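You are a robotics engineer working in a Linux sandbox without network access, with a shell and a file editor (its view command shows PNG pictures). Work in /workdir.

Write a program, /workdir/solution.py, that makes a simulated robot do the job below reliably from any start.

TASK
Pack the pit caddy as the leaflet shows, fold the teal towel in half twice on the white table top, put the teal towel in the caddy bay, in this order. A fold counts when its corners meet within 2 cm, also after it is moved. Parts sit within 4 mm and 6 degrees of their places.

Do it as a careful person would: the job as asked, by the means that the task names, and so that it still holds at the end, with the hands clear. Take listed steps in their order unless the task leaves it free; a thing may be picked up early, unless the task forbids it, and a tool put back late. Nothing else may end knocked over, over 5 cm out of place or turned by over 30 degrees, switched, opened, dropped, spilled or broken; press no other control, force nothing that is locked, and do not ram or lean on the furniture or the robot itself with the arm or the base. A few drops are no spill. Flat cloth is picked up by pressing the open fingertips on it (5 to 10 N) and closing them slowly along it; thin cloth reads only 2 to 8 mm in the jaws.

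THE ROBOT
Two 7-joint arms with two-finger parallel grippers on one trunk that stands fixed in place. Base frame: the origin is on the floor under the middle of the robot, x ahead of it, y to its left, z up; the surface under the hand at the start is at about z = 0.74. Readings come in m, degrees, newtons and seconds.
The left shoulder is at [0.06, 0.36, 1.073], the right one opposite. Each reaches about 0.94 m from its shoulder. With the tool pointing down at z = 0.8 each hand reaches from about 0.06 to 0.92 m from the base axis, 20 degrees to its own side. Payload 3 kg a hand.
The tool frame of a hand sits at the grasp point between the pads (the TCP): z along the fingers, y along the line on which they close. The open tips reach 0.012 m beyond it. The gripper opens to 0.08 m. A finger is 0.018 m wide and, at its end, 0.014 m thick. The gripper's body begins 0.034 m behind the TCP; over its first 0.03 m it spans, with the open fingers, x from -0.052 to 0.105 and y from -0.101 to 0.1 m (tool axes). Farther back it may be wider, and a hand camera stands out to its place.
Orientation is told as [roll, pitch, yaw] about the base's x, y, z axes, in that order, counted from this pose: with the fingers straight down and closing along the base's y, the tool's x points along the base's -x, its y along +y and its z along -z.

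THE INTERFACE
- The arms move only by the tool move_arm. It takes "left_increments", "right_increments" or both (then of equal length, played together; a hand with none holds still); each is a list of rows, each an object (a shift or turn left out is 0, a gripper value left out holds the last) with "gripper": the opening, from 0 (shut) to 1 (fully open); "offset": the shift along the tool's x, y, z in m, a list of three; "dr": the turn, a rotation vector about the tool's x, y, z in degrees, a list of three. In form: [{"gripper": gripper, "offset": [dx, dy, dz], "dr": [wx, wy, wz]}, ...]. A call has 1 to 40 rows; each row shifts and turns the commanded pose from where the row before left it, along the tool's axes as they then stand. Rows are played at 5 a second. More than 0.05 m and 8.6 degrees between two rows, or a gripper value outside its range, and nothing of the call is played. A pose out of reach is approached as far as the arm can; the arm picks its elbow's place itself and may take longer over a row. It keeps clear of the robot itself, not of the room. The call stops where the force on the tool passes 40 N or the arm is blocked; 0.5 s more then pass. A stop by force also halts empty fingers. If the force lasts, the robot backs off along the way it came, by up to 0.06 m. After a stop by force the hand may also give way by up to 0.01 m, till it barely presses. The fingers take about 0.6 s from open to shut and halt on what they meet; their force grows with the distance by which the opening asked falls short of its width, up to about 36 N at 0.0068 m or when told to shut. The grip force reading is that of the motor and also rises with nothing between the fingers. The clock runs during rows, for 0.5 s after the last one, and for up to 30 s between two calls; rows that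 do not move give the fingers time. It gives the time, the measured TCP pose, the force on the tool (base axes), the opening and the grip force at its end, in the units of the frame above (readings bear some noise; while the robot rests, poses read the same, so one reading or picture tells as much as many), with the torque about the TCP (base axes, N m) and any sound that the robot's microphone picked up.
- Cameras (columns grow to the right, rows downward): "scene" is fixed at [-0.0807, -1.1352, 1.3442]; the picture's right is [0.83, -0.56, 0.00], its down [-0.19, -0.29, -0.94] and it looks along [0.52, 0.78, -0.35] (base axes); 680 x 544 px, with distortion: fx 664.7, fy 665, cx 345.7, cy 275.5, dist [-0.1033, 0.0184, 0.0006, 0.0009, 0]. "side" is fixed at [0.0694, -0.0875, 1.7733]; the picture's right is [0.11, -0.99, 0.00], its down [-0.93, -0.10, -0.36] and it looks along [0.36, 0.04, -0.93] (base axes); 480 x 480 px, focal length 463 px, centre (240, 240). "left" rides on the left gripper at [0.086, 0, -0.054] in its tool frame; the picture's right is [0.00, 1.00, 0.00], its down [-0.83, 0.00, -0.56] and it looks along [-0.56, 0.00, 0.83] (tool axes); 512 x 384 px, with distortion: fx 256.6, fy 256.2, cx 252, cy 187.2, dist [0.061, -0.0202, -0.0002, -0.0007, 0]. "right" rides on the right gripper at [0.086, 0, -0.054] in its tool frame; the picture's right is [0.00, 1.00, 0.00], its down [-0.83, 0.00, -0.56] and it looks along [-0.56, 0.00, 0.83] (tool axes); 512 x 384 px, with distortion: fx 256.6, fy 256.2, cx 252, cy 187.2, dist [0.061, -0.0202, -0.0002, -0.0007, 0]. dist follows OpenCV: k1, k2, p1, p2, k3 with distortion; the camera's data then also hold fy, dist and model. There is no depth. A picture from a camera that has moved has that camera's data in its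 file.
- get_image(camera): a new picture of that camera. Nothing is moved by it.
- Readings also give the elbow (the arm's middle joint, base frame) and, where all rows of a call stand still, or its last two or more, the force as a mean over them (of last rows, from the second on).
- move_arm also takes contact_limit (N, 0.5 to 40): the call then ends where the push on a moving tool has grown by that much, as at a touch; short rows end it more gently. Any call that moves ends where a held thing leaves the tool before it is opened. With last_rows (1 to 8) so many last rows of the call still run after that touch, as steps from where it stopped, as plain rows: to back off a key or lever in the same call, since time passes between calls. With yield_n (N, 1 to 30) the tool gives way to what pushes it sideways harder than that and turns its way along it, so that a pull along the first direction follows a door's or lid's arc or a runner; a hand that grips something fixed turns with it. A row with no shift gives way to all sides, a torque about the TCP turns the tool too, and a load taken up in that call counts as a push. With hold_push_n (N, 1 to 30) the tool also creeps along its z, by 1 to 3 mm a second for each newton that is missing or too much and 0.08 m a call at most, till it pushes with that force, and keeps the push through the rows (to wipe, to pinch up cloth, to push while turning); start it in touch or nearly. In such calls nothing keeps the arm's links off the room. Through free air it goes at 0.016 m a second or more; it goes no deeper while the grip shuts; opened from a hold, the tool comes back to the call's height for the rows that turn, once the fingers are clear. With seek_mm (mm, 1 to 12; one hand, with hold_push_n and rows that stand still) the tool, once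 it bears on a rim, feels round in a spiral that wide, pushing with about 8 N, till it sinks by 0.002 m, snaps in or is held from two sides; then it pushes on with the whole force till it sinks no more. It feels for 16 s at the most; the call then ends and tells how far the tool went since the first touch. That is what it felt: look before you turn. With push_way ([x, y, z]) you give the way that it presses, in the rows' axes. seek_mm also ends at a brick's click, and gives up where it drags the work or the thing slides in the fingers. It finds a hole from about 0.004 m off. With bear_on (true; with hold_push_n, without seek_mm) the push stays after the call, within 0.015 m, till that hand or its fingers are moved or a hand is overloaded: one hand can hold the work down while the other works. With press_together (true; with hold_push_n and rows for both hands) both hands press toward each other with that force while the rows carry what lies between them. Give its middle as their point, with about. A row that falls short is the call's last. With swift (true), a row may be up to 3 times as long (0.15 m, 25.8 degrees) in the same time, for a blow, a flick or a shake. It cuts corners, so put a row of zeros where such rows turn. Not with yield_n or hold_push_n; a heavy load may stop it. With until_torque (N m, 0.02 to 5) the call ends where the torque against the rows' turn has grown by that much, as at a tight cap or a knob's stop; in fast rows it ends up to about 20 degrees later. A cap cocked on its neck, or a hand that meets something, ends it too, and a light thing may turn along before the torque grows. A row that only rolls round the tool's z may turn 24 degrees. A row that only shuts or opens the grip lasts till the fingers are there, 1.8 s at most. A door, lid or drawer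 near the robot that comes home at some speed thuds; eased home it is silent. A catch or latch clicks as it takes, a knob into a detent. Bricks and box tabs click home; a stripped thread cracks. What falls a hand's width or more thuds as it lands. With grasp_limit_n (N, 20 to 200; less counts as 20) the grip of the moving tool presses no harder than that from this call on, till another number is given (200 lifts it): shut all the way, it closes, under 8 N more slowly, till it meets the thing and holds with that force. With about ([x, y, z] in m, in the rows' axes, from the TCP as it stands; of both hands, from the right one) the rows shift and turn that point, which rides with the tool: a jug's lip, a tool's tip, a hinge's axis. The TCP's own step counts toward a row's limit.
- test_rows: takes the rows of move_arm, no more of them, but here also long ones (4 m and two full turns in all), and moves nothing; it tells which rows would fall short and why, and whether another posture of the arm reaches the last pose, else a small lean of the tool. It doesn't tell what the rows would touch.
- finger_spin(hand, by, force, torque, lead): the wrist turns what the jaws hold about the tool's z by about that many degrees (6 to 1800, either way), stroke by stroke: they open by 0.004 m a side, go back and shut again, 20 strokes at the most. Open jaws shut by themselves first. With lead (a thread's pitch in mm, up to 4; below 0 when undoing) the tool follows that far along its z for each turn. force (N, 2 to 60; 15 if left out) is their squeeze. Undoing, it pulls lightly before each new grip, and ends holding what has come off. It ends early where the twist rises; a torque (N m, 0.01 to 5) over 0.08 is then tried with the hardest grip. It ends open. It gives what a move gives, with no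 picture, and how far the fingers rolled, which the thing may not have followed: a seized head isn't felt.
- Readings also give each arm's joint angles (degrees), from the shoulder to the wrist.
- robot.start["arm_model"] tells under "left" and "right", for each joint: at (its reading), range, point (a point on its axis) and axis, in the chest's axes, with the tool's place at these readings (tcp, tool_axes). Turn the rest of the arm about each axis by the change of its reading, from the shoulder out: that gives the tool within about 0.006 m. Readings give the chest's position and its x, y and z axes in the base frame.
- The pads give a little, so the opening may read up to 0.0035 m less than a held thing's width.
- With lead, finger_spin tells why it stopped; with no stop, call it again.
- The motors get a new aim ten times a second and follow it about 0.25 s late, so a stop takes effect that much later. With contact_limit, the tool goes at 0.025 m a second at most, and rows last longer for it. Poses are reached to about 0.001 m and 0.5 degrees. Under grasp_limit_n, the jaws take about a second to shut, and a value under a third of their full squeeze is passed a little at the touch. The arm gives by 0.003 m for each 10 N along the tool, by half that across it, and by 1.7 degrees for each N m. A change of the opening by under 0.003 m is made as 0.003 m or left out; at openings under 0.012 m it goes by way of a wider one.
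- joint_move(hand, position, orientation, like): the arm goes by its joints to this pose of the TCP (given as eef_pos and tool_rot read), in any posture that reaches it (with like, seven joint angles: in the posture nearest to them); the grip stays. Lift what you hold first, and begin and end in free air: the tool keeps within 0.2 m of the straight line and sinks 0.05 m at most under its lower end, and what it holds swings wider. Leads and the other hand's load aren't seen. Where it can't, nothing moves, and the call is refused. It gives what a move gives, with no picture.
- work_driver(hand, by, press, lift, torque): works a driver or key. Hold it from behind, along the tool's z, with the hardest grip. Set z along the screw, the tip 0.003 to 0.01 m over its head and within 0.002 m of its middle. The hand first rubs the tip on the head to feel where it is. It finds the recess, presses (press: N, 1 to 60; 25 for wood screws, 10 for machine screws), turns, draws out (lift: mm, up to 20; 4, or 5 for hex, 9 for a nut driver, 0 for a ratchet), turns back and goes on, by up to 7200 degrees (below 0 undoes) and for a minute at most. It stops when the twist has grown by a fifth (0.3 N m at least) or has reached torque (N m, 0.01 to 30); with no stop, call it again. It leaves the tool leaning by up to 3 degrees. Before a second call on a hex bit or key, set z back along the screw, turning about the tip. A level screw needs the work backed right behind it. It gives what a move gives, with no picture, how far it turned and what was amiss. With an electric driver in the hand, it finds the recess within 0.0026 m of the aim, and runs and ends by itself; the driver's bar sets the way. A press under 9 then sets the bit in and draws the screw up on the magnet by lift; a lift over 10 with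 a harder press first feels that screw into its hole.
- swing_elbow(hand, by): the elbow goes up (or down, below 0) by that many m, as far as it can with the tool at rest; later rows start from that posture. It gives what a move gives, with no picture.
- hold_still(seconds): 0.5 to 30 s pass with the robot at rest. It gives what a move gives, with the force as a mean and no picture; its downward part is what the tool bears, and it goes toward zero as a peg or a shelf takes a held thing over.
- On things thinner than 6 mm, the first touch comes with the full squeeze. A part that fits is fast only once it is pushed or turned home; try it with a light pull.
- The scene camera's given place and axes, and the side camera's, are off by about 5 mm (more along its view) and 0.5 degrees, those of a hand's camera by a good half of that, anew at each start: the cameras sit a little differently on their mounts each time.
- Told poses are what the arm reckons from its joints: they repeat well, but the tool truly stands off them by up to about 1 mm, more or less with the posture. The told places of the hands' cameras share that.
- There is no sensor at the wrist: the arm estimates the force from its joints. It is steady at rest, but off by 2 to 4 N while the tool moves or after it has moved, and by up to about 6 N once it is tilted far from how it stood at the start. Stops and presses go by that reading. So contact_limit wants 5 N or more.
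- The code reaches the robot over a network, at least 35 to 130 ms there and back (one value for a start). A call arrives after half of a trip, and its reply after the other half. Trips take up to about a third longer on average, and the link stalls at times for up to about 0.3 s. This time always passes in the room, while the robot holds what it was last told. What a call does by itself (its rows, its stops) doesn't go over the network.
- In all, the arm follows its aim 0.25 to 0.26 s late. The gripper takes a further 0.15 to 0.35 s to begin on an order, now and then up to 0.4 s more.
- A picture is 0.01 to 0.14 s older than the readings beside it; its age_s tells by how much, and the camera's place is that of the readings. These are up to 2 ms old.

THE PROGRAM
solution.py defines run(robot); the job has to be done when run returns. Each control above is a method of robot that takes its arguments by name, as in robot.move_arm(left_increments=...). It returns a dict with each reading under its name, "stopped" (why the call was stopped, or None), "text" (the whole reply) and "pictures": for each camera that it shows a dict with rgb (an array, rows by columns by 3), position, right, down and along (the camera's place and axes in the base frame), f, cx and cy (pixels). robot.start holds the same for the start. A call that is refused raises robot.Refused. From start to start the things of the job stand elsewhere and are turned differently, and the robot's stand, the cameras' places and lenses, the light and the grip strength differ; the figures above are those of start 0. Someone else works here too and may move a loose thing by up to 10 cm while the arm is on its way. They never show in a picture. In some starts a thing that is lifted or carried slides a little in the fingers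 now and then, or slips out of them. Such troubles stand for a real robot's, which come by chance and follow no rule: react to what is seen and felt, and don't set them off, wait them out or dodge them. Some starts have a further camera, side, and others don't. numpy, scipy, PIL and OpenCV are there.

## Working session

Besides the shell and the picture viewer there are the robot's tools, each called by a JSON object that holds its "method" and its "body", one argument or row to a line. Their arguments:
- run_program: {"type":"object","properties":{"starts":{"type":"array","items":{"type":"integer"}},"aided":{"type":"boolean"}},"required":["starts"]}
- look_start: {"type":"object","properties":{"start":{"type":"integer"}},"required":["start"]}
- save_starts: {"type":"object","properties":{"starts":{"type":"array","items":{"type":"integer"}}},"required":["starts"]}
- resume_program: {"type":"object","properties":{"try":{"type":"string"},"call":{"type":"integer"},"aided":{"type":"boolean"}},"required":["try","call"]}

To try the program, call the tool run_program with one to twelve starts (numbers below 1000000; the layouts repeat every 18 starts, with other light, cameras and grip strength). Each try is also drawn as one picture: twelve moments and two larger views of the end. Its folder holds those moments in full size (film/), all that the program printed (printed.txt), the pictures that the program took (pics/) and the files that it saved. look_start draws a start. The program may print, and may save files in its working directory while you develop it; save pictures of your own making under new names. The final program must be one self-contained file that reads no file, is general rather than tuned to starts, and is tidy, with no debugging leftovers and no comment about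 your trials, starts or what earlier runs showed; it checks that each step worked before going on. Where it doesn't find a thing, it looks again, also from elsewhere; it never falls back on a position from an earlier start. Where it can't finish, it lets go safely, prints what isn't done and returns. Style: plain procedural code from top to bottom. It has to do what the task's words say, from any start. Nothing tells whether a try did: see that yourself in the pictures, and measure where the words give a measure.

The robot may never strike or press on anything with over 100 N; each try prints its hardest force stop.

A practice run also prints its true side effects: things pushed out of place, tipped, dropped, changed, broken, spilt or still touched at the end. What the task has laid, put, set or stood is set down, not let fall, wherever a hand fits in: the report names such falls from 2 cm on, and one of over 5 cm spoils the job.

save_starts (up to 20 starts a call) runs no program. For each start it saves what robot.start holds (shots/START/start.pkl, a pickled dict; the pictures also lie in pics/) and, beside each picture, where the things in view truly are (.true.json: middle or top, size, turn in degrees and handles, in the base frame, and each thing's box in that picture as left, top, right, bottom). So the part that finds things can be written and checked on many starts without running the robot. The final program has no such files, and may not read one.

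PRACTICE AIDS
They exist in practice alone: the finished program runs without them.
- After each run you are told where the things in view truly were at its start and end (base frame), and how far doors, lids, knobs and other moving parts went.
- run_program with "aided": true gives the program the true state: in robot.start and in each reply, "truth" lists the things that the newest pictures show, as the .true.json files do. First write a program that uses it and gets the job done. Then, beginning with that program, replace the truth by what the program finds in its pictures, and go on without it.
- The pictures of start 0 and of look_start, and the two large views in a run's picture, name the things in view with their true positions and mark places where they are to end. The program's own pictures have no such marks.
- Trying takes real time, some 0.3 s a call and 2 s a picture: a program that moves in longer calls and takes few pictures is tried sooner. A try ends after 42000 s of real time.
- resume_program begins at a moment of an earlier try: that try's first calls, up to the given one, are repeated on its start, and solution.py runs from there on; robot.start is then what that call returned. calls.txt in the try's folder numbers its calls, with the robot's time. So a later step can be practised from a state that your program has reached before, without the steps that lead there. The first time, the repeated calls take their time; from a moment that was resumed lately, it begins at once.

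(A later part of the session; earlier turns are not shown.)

```bash
cd /workdir/w && ls e*.py; cat e6.py; grep -h -A6 "> pat_tip" ../runs/102_*/log.txt | cut -c1-220 | head -40; grep -B1 -A8 "smooth_corner\|> stroke" ../runs/105_start124/log.txt | cut -c1-220 | tail -90
```

```text
e0.py
e1.py
e108.py
e1_margin.py
e2.py
e3.py
e4.py
e5.py
e6.py
ed.py
exp.py
exp_arm.py


def run(robot):
    np.set_printoptions(suppress=True, precision=3, linewidth=200)
    state.update(aim={}, pose={}, width={}, mount={}, table=0.74, walls=np.array([.97,.7]), caddy=np.array([.51,.4,0]))
    note(robot.start)
    cy=[t for t in robot.start["truth"] if t["name"]=="caddy bay"][0]; cy=cy.get("middle",cy.get("top"))[1]
    loop,outward=(np.array([.55,-.115]) if cy>.405 else np.array([.55,-.07])),direction(60)
    first,second="left","right"; J=lambda: np.round(state["reply"]["right_joint angles"]).astype(int)
    for var in ("direct","raise","pitch","rows","swing"):
        ways=ridge_ways(first,loop,outward)
        lead=approach({h:raised(w[0],0 if h==first else -.1) for h,w in ways.items()},.17)
        move(robot,lead); note(robot.swing_elbow(hand=second,by=.2)); a=J()
        go(robot,first,ways[first][1],step=.01); go(robot,second,*ways[second][1:],step=.025); b=J()
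        pivot,pose=(raised(state["aim"][h],.135) for h in (first,second))
        tilt=Rotation.from_rotvec(np.r_[left_of(outward),0]*RIDGE_SLOPE,degrees=True)
        lev={first:[np.r_[pivot[:4],-16,pivot[5]]],second:[np.r_[pivot[:3]+tilt.apply(pose[:3]-pivot[:3]),0,-20,pose[5]]]}
        if var=="raise": lev={first:[pivot]+lev[first],second:[pose]+lev[second]}
        if var=="pitch": lev={h:[raised(w[0],-.12),w[0]] for h,w in lev.items()}
        if var=="swing": note(robot.swing_elbow(hand=second,by=-.03)); print(" swung",J())
        print(var,a,b,robot.test_rows(**{h+"_increments":rows_through(p) for h,p in fine_paths(lev,.015,7.5).items()})["text"][:200].replace("\n"," "))
        if var=="rows":
            P=fine_paths(lev,.015,7.5)
            for k in range(1,len(P[first])): move(robot,{h:[P[h][k]] for h in HANDS},step=.016,grasp_limit_n=200); print("  ",J(),state["reply"]["right_elbow"])
        else: print("  ->",move(robot,lev,step=.015),J(),state["reply"]["t"])
        if J()[5]<0 or abs(J()[2])>60:
            stand_back(robot)
 568  834.9 > pat_tip  [ 0.5445 -0.1671] [ 0.8327 -0.5538]
 569  834.9  in_reach -> True 
 571  837.6  move None [] [l, [ 0.5311 -0.1582  0.7602], [-1.  -0.8  0.7], 0]
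 572  839.9  move None [] [l, [ 0.5313 -0.1583  0.7561], [-2.7  0.7  6.6], 0, [0.12 0.35 0.06], [  0.1   0.1 -33.5]]
 573  843.9 pat_tip -> None 
 574  843.9  in_reach -> True 
 576  846.2 look_at_tip  [ 0.5445 -0.1671] [ 0.8327 -0.5538] 0.21 [0.065, 0.085, 0.11, 0.14] -> view576l 
--
 671 1083.0 > pat_tip  [0.4867 0.079 ] [ 0.8136 -0.5814]
 672 1083.0  in_reach -> True 
 674 1085.5  move None [] [l, [0.474  0.0878 0.7604], [-1.3 -1.3  1.1], 0]
 675 1088.4  move None [] [l, [0.4739 0.0874 0.7578], [-3.6  2.3  5.2], 0, [-0.11 -0.21  0.14], [  0.    0.1 -35.7]]
 676 1091.5 pat_tip -> None 
 677 1091.5  in_reach -> True 
 679 1093.8 look_at_tip  [0.4867 0.079 ] [ 0.8136 -0.5814] 0.21 [0.065, 0.085, 0.11, 0.14] -> view679l 
--
 708 1132.7 > pat_tip  [0.4288 0.3358] [ 0.5889 -0.8082]
 708 1132.7 pat_tip -> None 
 709 1132.7  in_reach -> True 
 711 1136.2 look_at_tip  [0.4288 0.3358] [ 0.5889 -0.8082] 0.21 [0.065, 0.085, 0.11, 0.14] -> view711l 
 712 1136.2  in_reach -> True 
 715 1140.5 look_at_tip  [0.4288 0.3358] [ 0.5889 -0.8082] 0.05 [0.085, 0.11, 0.14, 0.18] -> view715l 
 715 1140.5 GAP pat 22 [-3. -4. 14.  2.  1. 27.  4. -1.  5. -3.  3. 11.]
 477  716.5 smooth_corner  [ 0.8465 -0.0884] [0.9589 0.2837] 0.07 -> None 
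 480  721.7  in_reach -> True 
 484  728.3   move None [] [l, [0.5388 0.0305 0.758 ], [ 1.2  1.2 -1.2], 0]
 485  729.7   move None [] [l, [0.5285 0.0666 0.7545], [ 1.6 -1.4  5. ], 0.0799, [-0.28 -0.27  0.12], [ 0.7 -0.3 14.9]]
 486  734.8  stroke  left [ 0.5387  0.0307  0.752   0.      0.     15.009 ] [-0.259   0.9659] -> None 
 486  734.8 smooth_corner  [0.5206 0.0984] [-0.259   0.9659] 0.07 -> None 
 488  736.5 SWING stand_back left [0.1, 0.23, 1.37] [0.1129, 0.2529, 1.377] [-70. -18.  98. 119.  19.  61.  33.] [-74. -13. 103. 119.  13.  60.  38.]
 489  737.5 SWING stand_back right [0.0871, -0.3819, 1.398] [0.0871, -0.3819, 1.398] [ -4.  -9. -14. 125.  -8.  83. -16.] [ -4.  -9. -14. 125.  -8.  83. -16.]
 492  742.2 UNWIND unwind left [0.0841, 0.303, 1.394] [0.0721, 0.362, 1.399] [-52. -17.  41. 128.   6.  84. -17.] [ -8. -12.  -0. 129.  -3.  84.  -7.]
 496  748.9 TRUE [ 0.856 -0.079  0.741  0.732 -0.317  0.741  0.381 -0.137  0.741  0.524  0.099  0.741] [0.268 0.394 0.276 0.377 0.479 0.465]
 496  748.9  free_hems -> [[[ 0.3855 -0.1406]
 [ 0.7263 -0.3166]], [[ 0.8505 -0.083 ]
 [ 0.5168  0.0956]]] 
 496  748.9 flat_hem arr(648, 2) 0.0145 -> [[ 0.3855 -0.1406], [ 0.7263 -0.3166]] 
--
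 584  931.0  stroke  right [  0.4267   0.0396   0.752    0.       0.     -33.6739] [-0.5545 -0.8322] -> None 
 584  931.0 smooth_corner  [ 0.3879 -0.0187] [-0.5545 -0.8322] 0.07 -> None 
 586  932.6 SWING stand_back left [0.0749, 0.346, 1.399] [0.0749, 0.346, 1.399] [-22. -13.  13. 129.  -1.  84. -10.] [-22. -13.  13. 129.  -1.  84. -10.]
 587  933.8 SWING stand_back right [0.081, -0.305, 1.394] [0.081, -0.305, 1.394] [  6.  -7.  40. 129.   5.  58.  76.] [  6.  -7.  40. 129.   5.  58.  76.]
 590  939.0 TRUE [ 0.375 -0.023  0.745  0.39  -0.033  0.741  0.384 -0.037  0.742  0.383 -0.034  0.745] [0.018 0.007 0.004 0.014 0.017 0.008]
 590  939.0 refit_caddy [view590l] [0.5096 0.3791 0.0133] -> [[0.5095 0.3792 0.0035], 1] 
 590  939.0 GAP table 18 [ 9. -8.  5. -1.  7.  1. -5.  1.  2. -2.  0.  5.]
 590  939.0 RECT [195. 142. 200. 139.] 5.6 -> [[0.4442 0.1628], [-0.0225  0.9997]]
 591  939.0  in_reach -> True 
 596  948.0   shade_step -> 0.0252 
--
 837 1376.3  stroke  right [ 0.6928 -0.2657  0.752   0.      0.     11.5574] [ 0.2003 -0.9797] -> None 
 837 1376.3 smooth_corner  [ 0.7081 -0.3408] [ 0.2003 -0.9797] 0.07662 -> None 
 839 1377.4  in_reach -> True 
 843 1383.8   move None [] [r, [ 0.7617 -0.1579  0.7574], [ 2.2 -0.5 -0.2], 0]
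 844 1385.4   move None [] [r, [ 0.7999 -0.1497  0.7545], [-0.6 -1.6  5.6], 0.0799, [0.18 0.37 0.03], [  0.8   0.2 -78.1]]
 845 1390.5  stroke  right [  0.7619  -0.1578   0.752    0.       0.     -78.3187] [0.9793 0.2025] -> None 
 845 1390.5 smooth_corner  [ 0.837  -0.1422] [0.9793 0.2025] 0.07662 -> None 
 848 1395.2  in_reach -> True 
 852 1403.2   SWING mind_elbow left [0.315, 0.2449, 1.241] [0.264, 0.1922, 1.265] [ 14.  47.  36. 108. -40.  39.  -5.] [ 35.  40.  14. 110. -14.  33. -20.]
 853 1404.6   move None [] [l, [ 0.4637 -0.109   0.7579], [0.3 1.9 0.3], 0]
 854 1406.7   move None [] [l, [ 0.4259 -0.1167  0.7546], [2.1 1.2 4.8], 0.0799, [ 0.   -0.28  0.03], [ -0.8   0.2 -78.8]]
 855 1411.8  stroke  left [  0.4639  -0.1082   0.752    0.       0.     -78.6005] [-0.9803 -0.1976] -> None 
 855 1411.8 smooth_corner  [ 0.3855 -0.124 ] [-0.9803 -0.1976] 0.08 -> None 
 858 1417.5  in_reach -> True 
 862 1424.9   move None [] [r, [ 0.5296 -0.0059  0.7582], [1.1 0.5 1.5], 0]
 863 1426.3   move None [] [r, [0.523  0.0324 0.7545], [ 1.  -0.5  4.5], 0.0799, [-0.29 -0.01  0.05], [ 0.8 -0.3 11.4]]
 864 1431.4  stroke  right [ 0.5305 -0.006   0.752   0.      0.     11.5234] [-0.1998  0.9798] -> None 
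 864 1431.4 smooth_corner  [0.5145 0.0724] [-0.1998  0.9798] 0.08 -> None 
 866 1433.8 SWING stand_back left [0.0719, 0.371, 1.399] [0.0719, 0.371, 1.399] [ -0. -12.  -8. 128.  -4.  84.  -6.] [ -0. -12.  -8. 128.  -4.  84.  -6.]
 867 1434.7 SWING stand_back right [0.161, -0.2599, 1.367] [0.161, -0.2599, 1.367] [ 52.  11. -12. 109.   4.  59.  26.] [ 52.  11. -12. 109.   4.  59.  26.]
 871 1440.1 TRUE [ 0.382 -0.125  0.741  0.499  0.05   0.747  0.831 -0.154  0.75   0.709 -0.34   0.742] [0.211 0.39  0.223 0.391 0.45  0.443]
 871 1440.1  free_hems -> [[[ 0.3871 -0.1256]
 [ 0.7056 -0.3383]]] 
 871 1440.1 flat_hem arr(621, 2) 0.0145 -> [[ 0.3871 -0.1256], [ 0.7056 -0.3383]] 
 871 1440.1 > fold_along  [ 0.3871 -0.1256] [ 0.7056 -0.3383]
 872 1440.1  in_reach -> True 
--
 903 1494.2  stroke  right [ 0.5878 -0.1626  0.752   0.      0.     65.0758] [ 0.9069 -0.4214] -> None 
 903 1494.2 smooth_corner  [ 0.6512 -0.1921] [ 0.9069 -0.4214] 0.07 -> None 
 905 1495.3  in_reach -> True 
 909 1503.7   move None [] [r, [0.4849 0.1136 0.7586], [ 3.1  0.7 -1.4], 0]
 910 1505.1   move None [] [r, [0.5013 0.15   0.7551], [ 0.9 -1.6  4.4], 0.0799, [-0.15  0.07  0.08], [  0.8  -0.2 -25.1]]
 911 1510.3  stroke  right [  0.4848   0.1144   0.752    0.       0.     -25.1706] [0.4253 0.905 ] -> None 
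 911 1510.3 smooth_corner  [0.5146 0.1777] [0.4253 0.905 ] 0.07 -> None 
 913 1512.0 SWING stand_back left [0.0789, 0.3182, 1.396] [0.0789, 0.3182, 1.396] [-43. -15.  32. 129.   3.  84. -14.] [-43. -15.  32. 129.   3.  84. -14.]
 914 1512.9 SWING stand_back right [0.1378, -0.209, 1.352] [0.158, -0.23, 1.356] [ 81.  19. -39. 104.  14.  61.  62.] [ 62.  16. -19. 104.   6.  60.  67.]
 918 1518.9 TRUE [ 0.509  0.179  0.745  0.516  0.177  0.753  0.656 -0.193  0.749  0.652 -0.192  0.741] [0.011 0.396 0.009 0.398 0.4   0.393]
 918 1518.9  shade_step -> 0.02291 
 918 1518.9  shade_step -> 0.01733 
 918 1518.9  rise_at -> 0.0065 
 918 1518.9 roughness -> 0.0065 
 918 1518.9  shade_step -> 0.02341 
--
 982 1659.6  stroke  right [  0.4249   0.0397   0.752    0.       0.     -35.4415] [-0.5799 -0.8147] -> None 
 982 1659.6 smooth_corner  [ 0.3843 -0.0173] [-0.5799 -0.8147] 0.07 -> None 
 984 1661.2 SWING stand_back left [0.0722, 0.3452, 1.399] [0.0722, 0.3452, 1.399] [-22. -13.  13. 129.  -0.  83. -10.] [-22. -13.  13. 129.  -0.  83. -10.]
 985 1662.2 SWING stand_back right [0.0879, -0.311, 1.395] [0.0879, -0.311, 1.395] [ 21.  -6.  25. 129.   2.  58.  81.] [ 21.  -6.  25. 129.   2.  58.  81.]
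 988 1668.2 TRUE [ 0.382 -0.029  0.752  0.382 -0.03   0.754  0.374 -0.016  0.741  0.385 -0.028  0.744] [0.002 0.021 0.017 0.009 0.019 0.011]
 988 1668.2 refit_caddy [view988l] [0.51   0.3791 0.0161] -> [[0.5096 0.379  0.0284], 0.9789] 
 988 1668.2 GAP table 21 [-3.  1. 12. -4.  1. 14. 10. -7.  1. -2.  4.  4.]
 988 1668.2 RECT [195. 140. 199. 136.] 4.6 -> [[0.4488 0.1661], [0.0124 0.9999]]
 989 1668.2  in_reach -> True 
 994 1677.2   shade_step -> 0.02813 
--
1003 1696.9  stroke  right [  0.4179   0.028    0.752    0.       0.     -35.3811] [-0.579  -0.8153] -> None 
1003 1696.9 smooth_corner  [ 0.3774 -0.029 ] [-0.579  -0.8153] 0.07 -> None 
1005 1698.5 SWING stand_back left [0.08, 0.3211, 1.397] [0.08, 0.3211, 1.397] [-42. -15.  31. 129.   3.  84. -14.] [-42. -15.  31. 129.   3.  84. -14.]
1006 1699.5 SWING stand_back right [0.0791, -0.3189, 1.396] [0.0791, -0.3189, 1.396] [ 26.  -8.  20. 132.   3.  57.  80.] [ 26.  -8.  20. 132.   3.  57.  80.]
1009 1705.6 TRUE [ 0.365 -0.051  0.749  0.365 -0.054  0.753  0.361 -0.035  0.741  0.371 -0.047  0.744] [0.005 0.023 0.016 0.009 0.018 0.013]
1009 1705.6 refit_caddy [view1009l] [0.5096 0.379  0.0284] -> [[0.5097 0.3793 0.0075], 1] 
1009 1705.6 GAP table 23 [-4. -0.  9. -7. -0. 13. 12. -5.  1. -0.  6.  4.]
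1009 1705.6 RECT [197. 136. 199. 137.] 4.5 -> [[0.4316 0.1446], [-0.0046  1.    ]]
1010 1705.6  in_reach -> True 
1014 1713.8  SWING mind_elbow left [0.2701, 0.3311, 1.322] [0.2359, 0.2829, 1.337] [ -7.  28.  41. 136. -42.  28. -55.] [ 14.  22.  22. 138. -22.  22. -69.]
```

```bash
cd /workdir/w && cat > t98.py <<'EOF'
import re,glob,numpy as np
def arr(s): return np.array([float(x) for x in re.findall(r'-?\d+\.?\d*(?:e-?\d+)?',s)])
R={0:[],1:[],2:[]}
for d in sorted(glob.glob('/workdir/runs/10[1-5]_*')):
    Ls=re.split(r'\n(?= *\d+ +\d+\.\d )',open(d+'/log.txt').read()); g=None
    for i,l in enumerate(Ls):
        if ' TRUE ' in l: g=np.sort(arr(l[l.rindex('['):]))
        if ' stroke ' in l and 'move None' in Ls[i-1] and g is not None:
            a=arr(Ls[i-1][Ls[i-1].index('[]'):])
            if len(a)<13: continue
            f=2 if g[-1]<.07 else 1 if g[1]<.08 else 0
            z=(a[2]-.752)*1000-abs(np.radians(a[10]))*(a[6]*500+14)-abs(np.radians(a[11]))*9+12*(1-np.cos(np.radians(a[11])))
            R[f].append((round(z,1),a[5],d[-12:]))
for f in R: print(f,len(R[f]),np.percentile([r[0] for r in R[f]],[0,5,25,50,75,95,100]))
print(R[2])
EOF
python3 t98.py | sed 's/np.float64//g'; grep -n "def trust_readings" -A12 ../src/*.py; grep -n "^def note" -A22 ../src/*.py; grep -n "^def move" -A50 ../src/c_move.py; grep -n "^def go" -A8 ../src/c_move.py;  grep -n "^def hop" -A22 ../src/*.py
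```

```text
0 743 [0.4 0.8 1.3 1.6 2.  4.2 5.4]
1 38 [1.3   1.77  2.025 2.25  2.675 4.415 5.   ]
2 18 [3.1   3.185 3.5   3.9   4.675 8.6   8.6  ]
[((4.3), (0.2), '/101_start62'), ((3.5), (6.2), '/101_start63'), ((7.9), (5.5), '/101_start63'), ((4.7), (0.4), '/101_start65'), ((5.3), (0.9), '/101_start65'), ((3.1), (4.3), '/101_start66'), ((8.6), (4.4), '/101_start66'), ((4.6), (-2.6), '/101_start67'), ((8.6), (4.4), '/101_start67'), ((3.8), (4.1), '/101_start68'), ((4.0), (3.3), '/101_start68'), ((3.2), (2.6), '105_start116'), ((3.8), (3.1), '105_start116'), ((3.5), (6.2), '105_start116'), ((3.4), (3.1), '105_start116'), ((4.4), (-2.3), '105_start124'), ((3.3), (6.4), '105_start124'), ((3.7), (4.9), '105_start124')]
../src/c_move.py:95:def trust_readings(*hands):
../src/c_move.py-96-    """Counts the next move from the measured pose, which takes out the arm's steady error."""
../src/c_move.py-97-    for hand in hands:
../src/c_move.py-98-        state["aim"][hand] = state["pose"][hand].copy()
../src/c_move.py-99-
../src/c_move.py-100-
../src/c_move.py-101-def set_jaws(robot, hand, opening, **options):
../src/c_move.py-102-    note(robot.move_arm(**{hand + "_increments": [{"gripper": float(np.clip(opening / 0.08, 0, 1))}]}, **options))
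../src/c_move.py-103-    return state["width"][hand]
../src/c_move.py-104-
../src/c_move.py-105-
../src/c_move.py-106-def in_reach(robot, ways, step=1.0):
../src/c_move.py-107-    """Whether the arms can follow these waypoints from where they are."""
../src/c_move.py:5:def note(reply, exact=()):
../src/c_move.py-6-    """Keeps the readings, and from them the estimate of each hand's commanded pose."""
../src/c_move.py-7-    state["reply"] = reply
../src/c_move.py-8-    for hand in HANDS:
../src/c_move.py-9-        pose = np.array(list(reply[hand + "_eef_pos"]) + list(reply[hand + "_tool_rot"]), float)
../src/c_move.py-10-        aim = state["aim"].get(hand, pose)
../src/c_move.py-11-        pose[3:] = aim[3:] + wrap(pose[3:] - aim[3:])
../src/c_move.py-12-        error = pose - aim
../src/c_move.py-13-        near = np.linalg.norm(error[:3]) < 0.002 and np.abs(error[3:]).max() < 0.8
../src/c_move.py-14-        state["aim"][hand] = aim + error * (0.25 if near and hand not in exact else 1.0)
../src/c_move.py-15-        state["pose"][hand] = pose
../src/c_move.py-16-        state["width"][hand] = reply[hand + "_gripper_width"]
../src/c_move.py-17-
../src/c_move.py-18-
../src/c_move.py-19-def rows_through(poses):
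../src/c_move.py-20-    """The rows that lead from the first pose through the others."""
../src/c_move.py-21-    rows = []
../src/c_move.py-22-    for a, b in zip(poses, poses[1:]):
../src/c_move.py-23-        axes = tool_axes(a)
../src/c_move.py-24-        twist = Rotation.from_matrix(axes.T @ tool_axes(b)).as_rotvec(degrees=True)
../src/c_move.py-25-        rows.append({"offset": (axes.T @ (b[:3] - a[:3])).tolist(), "dr": twist.tolist()})
../src/c_move.py-26-    return rows
../src/c_move.py-27-
68:def move(robot, ways, step=0.04, opening=None, **options):
69-    """Moves hands through their waypoints together; returns why it stopped, or None."""
70-    paths = fine_paths(ways, step, 7.5)
71-    paths = fine_paths({hand: map(off_walls, path[1:]) for hand, path in paths.items()}, 0.048, 8.4)
72-    near_wall = "left" in ways and wall_gap(arm_points("left", np.array(paths["left"]))[:, 0]).min() < 0.13
73-    batch = 40 if step < 0.02 else 4 if near_wall else 10
74-    for first in range(0, len(next(iter(paths.values()))) - 1, batch):
75-        rows = {}
76-        for hand, path in paths.items():
77-            stretch = path[first:first + batch + 1]
78-            rows[hand + "_increments"] = rows_through(stretch)
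79-            if opening is not None:
80-                rows[hand + "_increments"][0]["gripper"] = float(np.clip(opening / 0.08, 0, 1))
81-            state["aim"][hand] = stretch[-1]
82-        reply = robot.move_arm(**rows, **options)
83-        note(reply, exact=ways if reply["stopped"] else ())
84-        for hand in ways if step > 0.01 and not options else ():
85-            mind_elbow(robot, hand)
86-        if reply["stopped"] or "out of reach" in reply["text"]:
87-            return reply["stopped"] or "out of reach"
88-    return None
89-
90-
91-def go(robot, hand, *poses, **options):
92-    return move(robot, {hand: poses}, **options)
93-
94-
95-def trust_readings(*hands):
96-    """Counts the next move from the measured pose, which takes out the arm's steady error."""
97-    for hand in hands:
98-        state["aim"][hand] = state["pose"][hand].copy()
99-
100-
101-def set_jaws(robot, hand, opening, **options):
102-    note(robot.move_arm(**{hand + "_increments": [{"gripper": float(np.clip(opening / 0.08, 0, 1))}]}, **options))
103-    return state["width"][hand]
104-
105-
106-def in_reach(robot, ways, step=1.0):
107-    """Whether the arms can follow these waypoints from where they are."""
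108-    paths = fine_paths(ways, step, 45.0)
109-    try:
110-        reply = robot.test_rows(**{hand + "_increments": rows_through(path) for hand, path in paths.items()})
111-    except robot.Refused:
112-        return False
113-    return "fall short" not in reply["text"]
114-
115-
116-def at_height(pose, height):
117-    return np.r_[pose[:2], state["table"] + height, pose[3:]]
118-
91:def go(robot, hand, *poses, **options):
92-    return move(robot, {hand: poses}, **options)
93-
94-
95-def trust_readings(*hands):
96-    """Counts the next move from the measured pose, which takes out the arm's steady error."""
97-    for hand in hands:
98-        state["aim"][hand] = state["pose"][hand].copy()
99-
../src/f_survey.py:16:def hop(robot, goals, **options):
../src/f_survey.py-17-    """Moves hands to their poses, straight up first where they are low."""
../src/f_survey.py-18-    ways = {}
../src/f_survey.py-19-    for hand, goal in goals.items():
../src/f_survey.py-20-        here = state["aim"][hand]
../src/f_survey.py-21-        ways[hand] = [np.r_[here[:2], max(here[2], min(goal[2], state["table"] + SAFE_HEIGHT)), here[3:]], goal]
../src/f_survey.py-22-    return move(robot, ways, **options)
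../src/f_survey.py-23-
../src/f_survey.py-24-
../src/f_survey.py-25-def park(robot):
../src/f_survey.py-26-    """Takes both hands to where they wait, one at a time if the arms are in each other's way."""
../src/f_survey.py-27-    if hop(robot, {hand: rest_pose(hand) for hand in HANDS}, opening=0.08):
../src/f_survey.py-28-        for hand in HANDS * 2:
../src/f_survey.py-29-            go(robot, hand, state["aim"][hand] + [0, 0.08 * SIDE[hand], 0, 0, 0, 0], rest_pose(hand), step=0.02)
../src/f_survey.py-30-
../src/f_survey.py-31-
../src/f_survey.py-32-def unwind(robot):
../src/f_survey.py-33-    """Turns back a shoulder or a wrist that has wound itself up toward its stop."""
../src/f_survey.py-34-    for hand in HANDS:
../src/f_survey.py-35-        joints, pose = state["reply"][hand + "_joint angles"], rest_pose(hand).tolist()
../src/f_survey.py-36-        if abs(joints[2]) > 90 or abs(joints[4]) > 110:
../src/f_survey.py-37-            park(robot)
../src/f_survey.py-38-            with suppress(robot.Refused):
```

```bash
cd /workdir/w && cat e5.py; cat exp.py | head -70; cat ck.py; cat lk.py; cat ../src/y_run.py; ls ../ckpt
```

```text
# ---- batch: own verifier decides, truth logged
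MOST_SECONDS = 2150
def tgap(robot, tag):
    c = truth_corners(); w = state["way"]
    if c is None or not w.any(): log("GAP", tag, "none"); return 1.0
    d = c - c.mean(0); g = length(c[:, None] - c).max()
    log("GAP", tag, round(g * 1000), np.round(np.c_[d[:, :2] @ w, d[:, :2] @ left_of(w) * -state["hems"], c[:, 2] - .74] * 1000).ravel()); return g
_tr = take_ridge
def take_ridge(robot, first, *a):
    r = _tr(robot, first, *a)
    log("RIDGE", first, r, state["width"], state["pose"]); return r
_sp = see_packet
def see_packet(robot):
    v, o = _sp(robot); _D["bay"] = o is not None and (np.abs(caddy_spots(o) - BAY) < BAY_HALF + 0.002).all()
    _D["g"] = tgap(robot, "bay" if _D["bay"] else "table")
    return v, o
for _n in ("roughness", "rise_at", "shade_step", "corners_meet", "sits_in"): _wrap(_n, args=False)
_st = stow_towel
def stow_towel(robot):
    r = _st(robot); log("STOWED", r, _D["g"]); return r
_ft = pack_towel
def pack_towel(robot):
    log("PACKED"); _ft(robot); log("DONE")
    print("t", state["reply"]["t"], "gap", _D["g"])

_wrap("smooth_corner"); _wrap("stroke")


# ---------------- experiment harness: resume from a packed state
def _packed_state(robot):
    import glob as _g
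    best = None
    for f in sorted(_g.glob("/workdir/ckpt/*.pkl")):
        s = _pk.load(open(f, "rb"))
        if s["_id"] == CKPT: best = s
    state.update(best); state.update(aim={}, folds=0, way=np.zeros(2), rounds=0, parts=[])
    note(robot.start)
    _D["truth"] = robot.start.get("truth")
def towel_truth():
    return [t for t in (_D.get("truth") or []) if "towel" in t["name"]]
def snap(robot, tag="", cams=("scene", "side")):
    for c in cams:
        try: r = robot.get_image(camera=c)
        except Exception as e: continue
        _D["snaps"] = _D.get("snaps", 0) + 1
        cv2.imwrite("s%02d_%s_%s.png" % (_D["snaps"], tag, c), r["pictures"][c]["rgb"][:, :, ::-1])
    log("SNAP", tag)
def run(robot):
    r = _Robot(robot)
    try:
        _packed_state(r); experiment(r)
    except Exception: log(_tb.format_exc()); print(_tb.format_exc()[-600:])
    _pk.dump({k: x for k, x in state.items() if k not in ("views", "reply")}, open("state.pkl", "wb"))
def tpinch(robot, hand, xy, yaw, opening=0.04, pitch=0, push=7, n=8):
    pose = np.array([xy[0], xy[1], 0.74 + 0.012, 0, pitch, yaw], float)
    hop(robot, {hand: raised(pose, 0.12)}, opening=opening)
    go(robot, hand, raised(pose, 0.012), step=0.03)
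    rows = [{}] * 3 + [{"gripper": opening / 0.08 * (1 - (k + 1) / n)} for k in range(n)] + [{}] * 2
    r = robot.move_arm(**{hand + "_increments": rows}, hold_push_n=push, push_way=(tool_axes(pose).T @ -UP).tolist(), grasp_limit_n=200)
    note(r, exact=(hand,))
def hsnap(robot, hand, tag):
    v = look(robot, hand); _D["snaps"] = _D.get("snaps", 0) + 1
    cv2.imwrite("s%02d_%s_%s.png" % (_D["snaps"], tag, hand), v["raw"][:, :, ::-1]); return v
def own(robot, k=None):
    robot.get_image(camera="side")
    c = np.array(towel_truth()[0]["own_corners"]); return c if k is None else c[k]
def pair(x, z, y0, half, pitch=0):
    return {"left": np.r_[x, y0 + half, z, 0, pitch, -90], "right": np.r_[x, y0 - half, z, 0, pitch, 90]}
def both(robot, poses, **k):
    return move(robot, {h: [p[h] for p in poses] for h in HANDS}, **k)
def top(robot, tag="t", x=0.45, y=-0.24):
    hop(robot, {"left": np.r_[0.44, 0.3, 1.08, 0, 20, 0], "right": np.r_[x + .1, y, 1.12, 0, 34, 0]}, opening=0.08)
    hsnap(robot, "right", tag); snap(robot, tag, ("side",))
def stretch(robot, x, z, y0, h0, hmax=0.24):
    both(robot, [pair(x, z, y0, h0)], step=0.03)
    both(robot, [pair(x, z, y0, hmax)], step=0.005, contact_limit=5)
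    return (state["pose"]["left"][1] - state["pose"]["right"][1]) / 2
def edge_pinch(robot, hand, c, other, inside, along=0.018, inward=0.02, w=0.05, **k):
    e = unit((other - c)[:2]); n = np.array([-e[1], e[0]]); n *= np.sign(n @ (inside - c)[:2])
    xy = c[:2] + along * e + inward * n
    tpinch(robot, hand, xy, wrist_yaw(hand, xy, heading(e))[0], w, n=10, **k)
def home(robot):
    for h in HANDS:
        hop(robot, {h: np.r_[0.5, 0.1 if h == "left" else -0.4, 1.05, 0, 0, -30 * SIDE[h]]})
        note(robot.swing_elbow(hand=h, by=0.2))
def lean(p, deg):
    """fingers lean toward +x by deg"""
    return {h: pose_from(q[:3], turn(0, -deg) @ tool_axes(q)) for h, q in p.items()}
def pinch2(robot, hand, xy, inward, w, roll=0, push=7, n=10, pitch=0, flip=0):
    """inward: unit vector from the edge into the cloth; roll>0 lowers the outer finger"""
    yaw = wrist_yaw(hand, xy, heading(inward) - 90 + flip)[0]
    pose = np.array([xy[0], xy[1], 0.752, 0, pitch, yaw], float)
    ax = np.cross(np.r_[inward, 0], UP)
    pose = pose_from(pose[:3], Rotation.from_rotvec(ax * roll, degrees=True).as_matrix() @ tool_axes(pose)); pose[5] = yaw
    hop(robot, {hand: raised(pose, 0.05)}, opening=w)
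    go(robot, hand, raised(pose, 0.008), step=0.02)
from lk import *
run,n,i=sys.argv[1],int(sys.argv[2]),int(sys.argv[3])
L=[L for L in looks(run) if L['n']<=n][-1]; s=pickle.load(open('/workdir/runs/%s/state.pkl'%run,'rb')); s.update(L['state']); s['_id']=i; s['_way']=L['state']['way']; s['_folds']=L['state']['folds']
pickle.dump(s,open('/workdir/ckpt/%d.pkl'%i,'wb')); print(L['n'],L['by'],s['_way'],s['towel'])
import sys; sys.path.insert(0,'/workdir')
import pickle, numpy as np, cv2
import solution as S
S.log=lambda *a: None
def looks(run):
    import glob; out=[]
    for name in sorted(glob.glob('/workdir/runs/%s/looks*.pkl'%run)):
        f=open(name,'rb')
        while True:
            try: out.append(pickle.load(f))
            except EOFError: break
    return out
def view(L):
    v=S.make_view({**L['pic'],'rgb':cv2.imdecode(L['png'],1)},L['mount']); v['pose']=L['pose']; v['hidden']=S.finger_mask(v,L['pose'],L['width']); return v
def sheet(items,cols,out='/workdir/w/a.png',scale=1):
    ims=[]
    for t,im in items:
        im=cv2.resize(np.ascontiguousarray(im),None,fx=scale,fy=scale,interpolation=cv2.INTER_AREA); cv2.putText(im,t,(4,16),0,.5,(0,255,255),1); ims.append(im)
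    while len(ims)%cols: ims.append(ims[0]*0)
    cv2.imwrite(out,np.vstack([np.hstack(ims[i:i+cols]) for i in range(0,len(ims),cols)]))
def bgr(L): return cv2.imdecode(L['png'],1)[:,:,::-1]


def run(robot):
    state.update(aim={}, pose={}, width={}, mount={}, table=0.74, walls=np.ones(2), caddy=None, seats=make_seats(),
                 parts=[], failed=[], heaps={}, folds=0, way=np.zeros(2), spans=[], dice=np.random.default_rng(0))
    note(robot.start)
    try:
        first_looks(robot)
        pack_caddy(robot)
        pack_towel(robot)
        check_caddy(robot)
    except Unfinished as trouble:
        print("Not done:", trouble)
    except robot.Refused as refusal:
        print("Not done: the job broke off because the robot refused a move:", refusal)
        give_up(robot)
    if state["caddy"] is not None:
        park(robot)
0.pkl
1.pkl
111.pkl
113.pkl
127.pkl
15.pkl
171.pkl
174.pkl
175.pkl
197.pkl
2.pkl
4.pkl
```

```bash
cd /workdir/w && time python3 pl.py 108_146 108_139 108_144 && tail -75 ../runs/108_start143/calls.txt | awk '{printf "%s:%s ", $1,$4}'
```

```text
108_146 82
108_139 81
108_144 51
954:move_arm 955:move_arm 956:move_arm 957:move_arm 958:move_arm 959:move_arm 960:get_image 961:test_rows 962:move_arm 963:get_image 964:move_arm 965:move_arm 966:move_arm 967:move_arm 968:move_arm 969:move_arm 970:move_arm 971:move_arm 972:move_arm 973:move_arm 974:move_arm 975:swing_elbow 976:swing_elbow 977:move_arm 978:move_arm 979:move_arm 980:move_arm 981:joint_move 982:move_arm 983:move_arm 984:move_arm 985:get_image 986:test_rows 987:move_arm 988:move_arm 989:move_arm 990:get_image 991:move_arm 992:test_rows 993:move_arm 994:move_arm 995:get_image 996:move_arm 997:move_arm 998:move_arm 999:move_arm 1000:move_arm 1001:move_arm 1002:move_arm 1003:move_arm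 1004:move_arm 1005:move_arm 1006:swing_elbow 1007:swing_elbow 1008:move_arm 1009:get_image 1010:test_rows 1011:move_arm 1012:move_arm 1013:move_arm 1014:move_arm 1015:move_arm 1016:move_arm 1017:move_arm 1018:get_image 1019:move_arm 1020:move_arm 1021:move_arm 1022:move_arm 1023:move_arm 1024:move_arm 1025:get_image 1026:move_arm 1027:move_arm 1028:move_arm real	0m57.370s
user	1m41.254s
sys	0m6.961s
```

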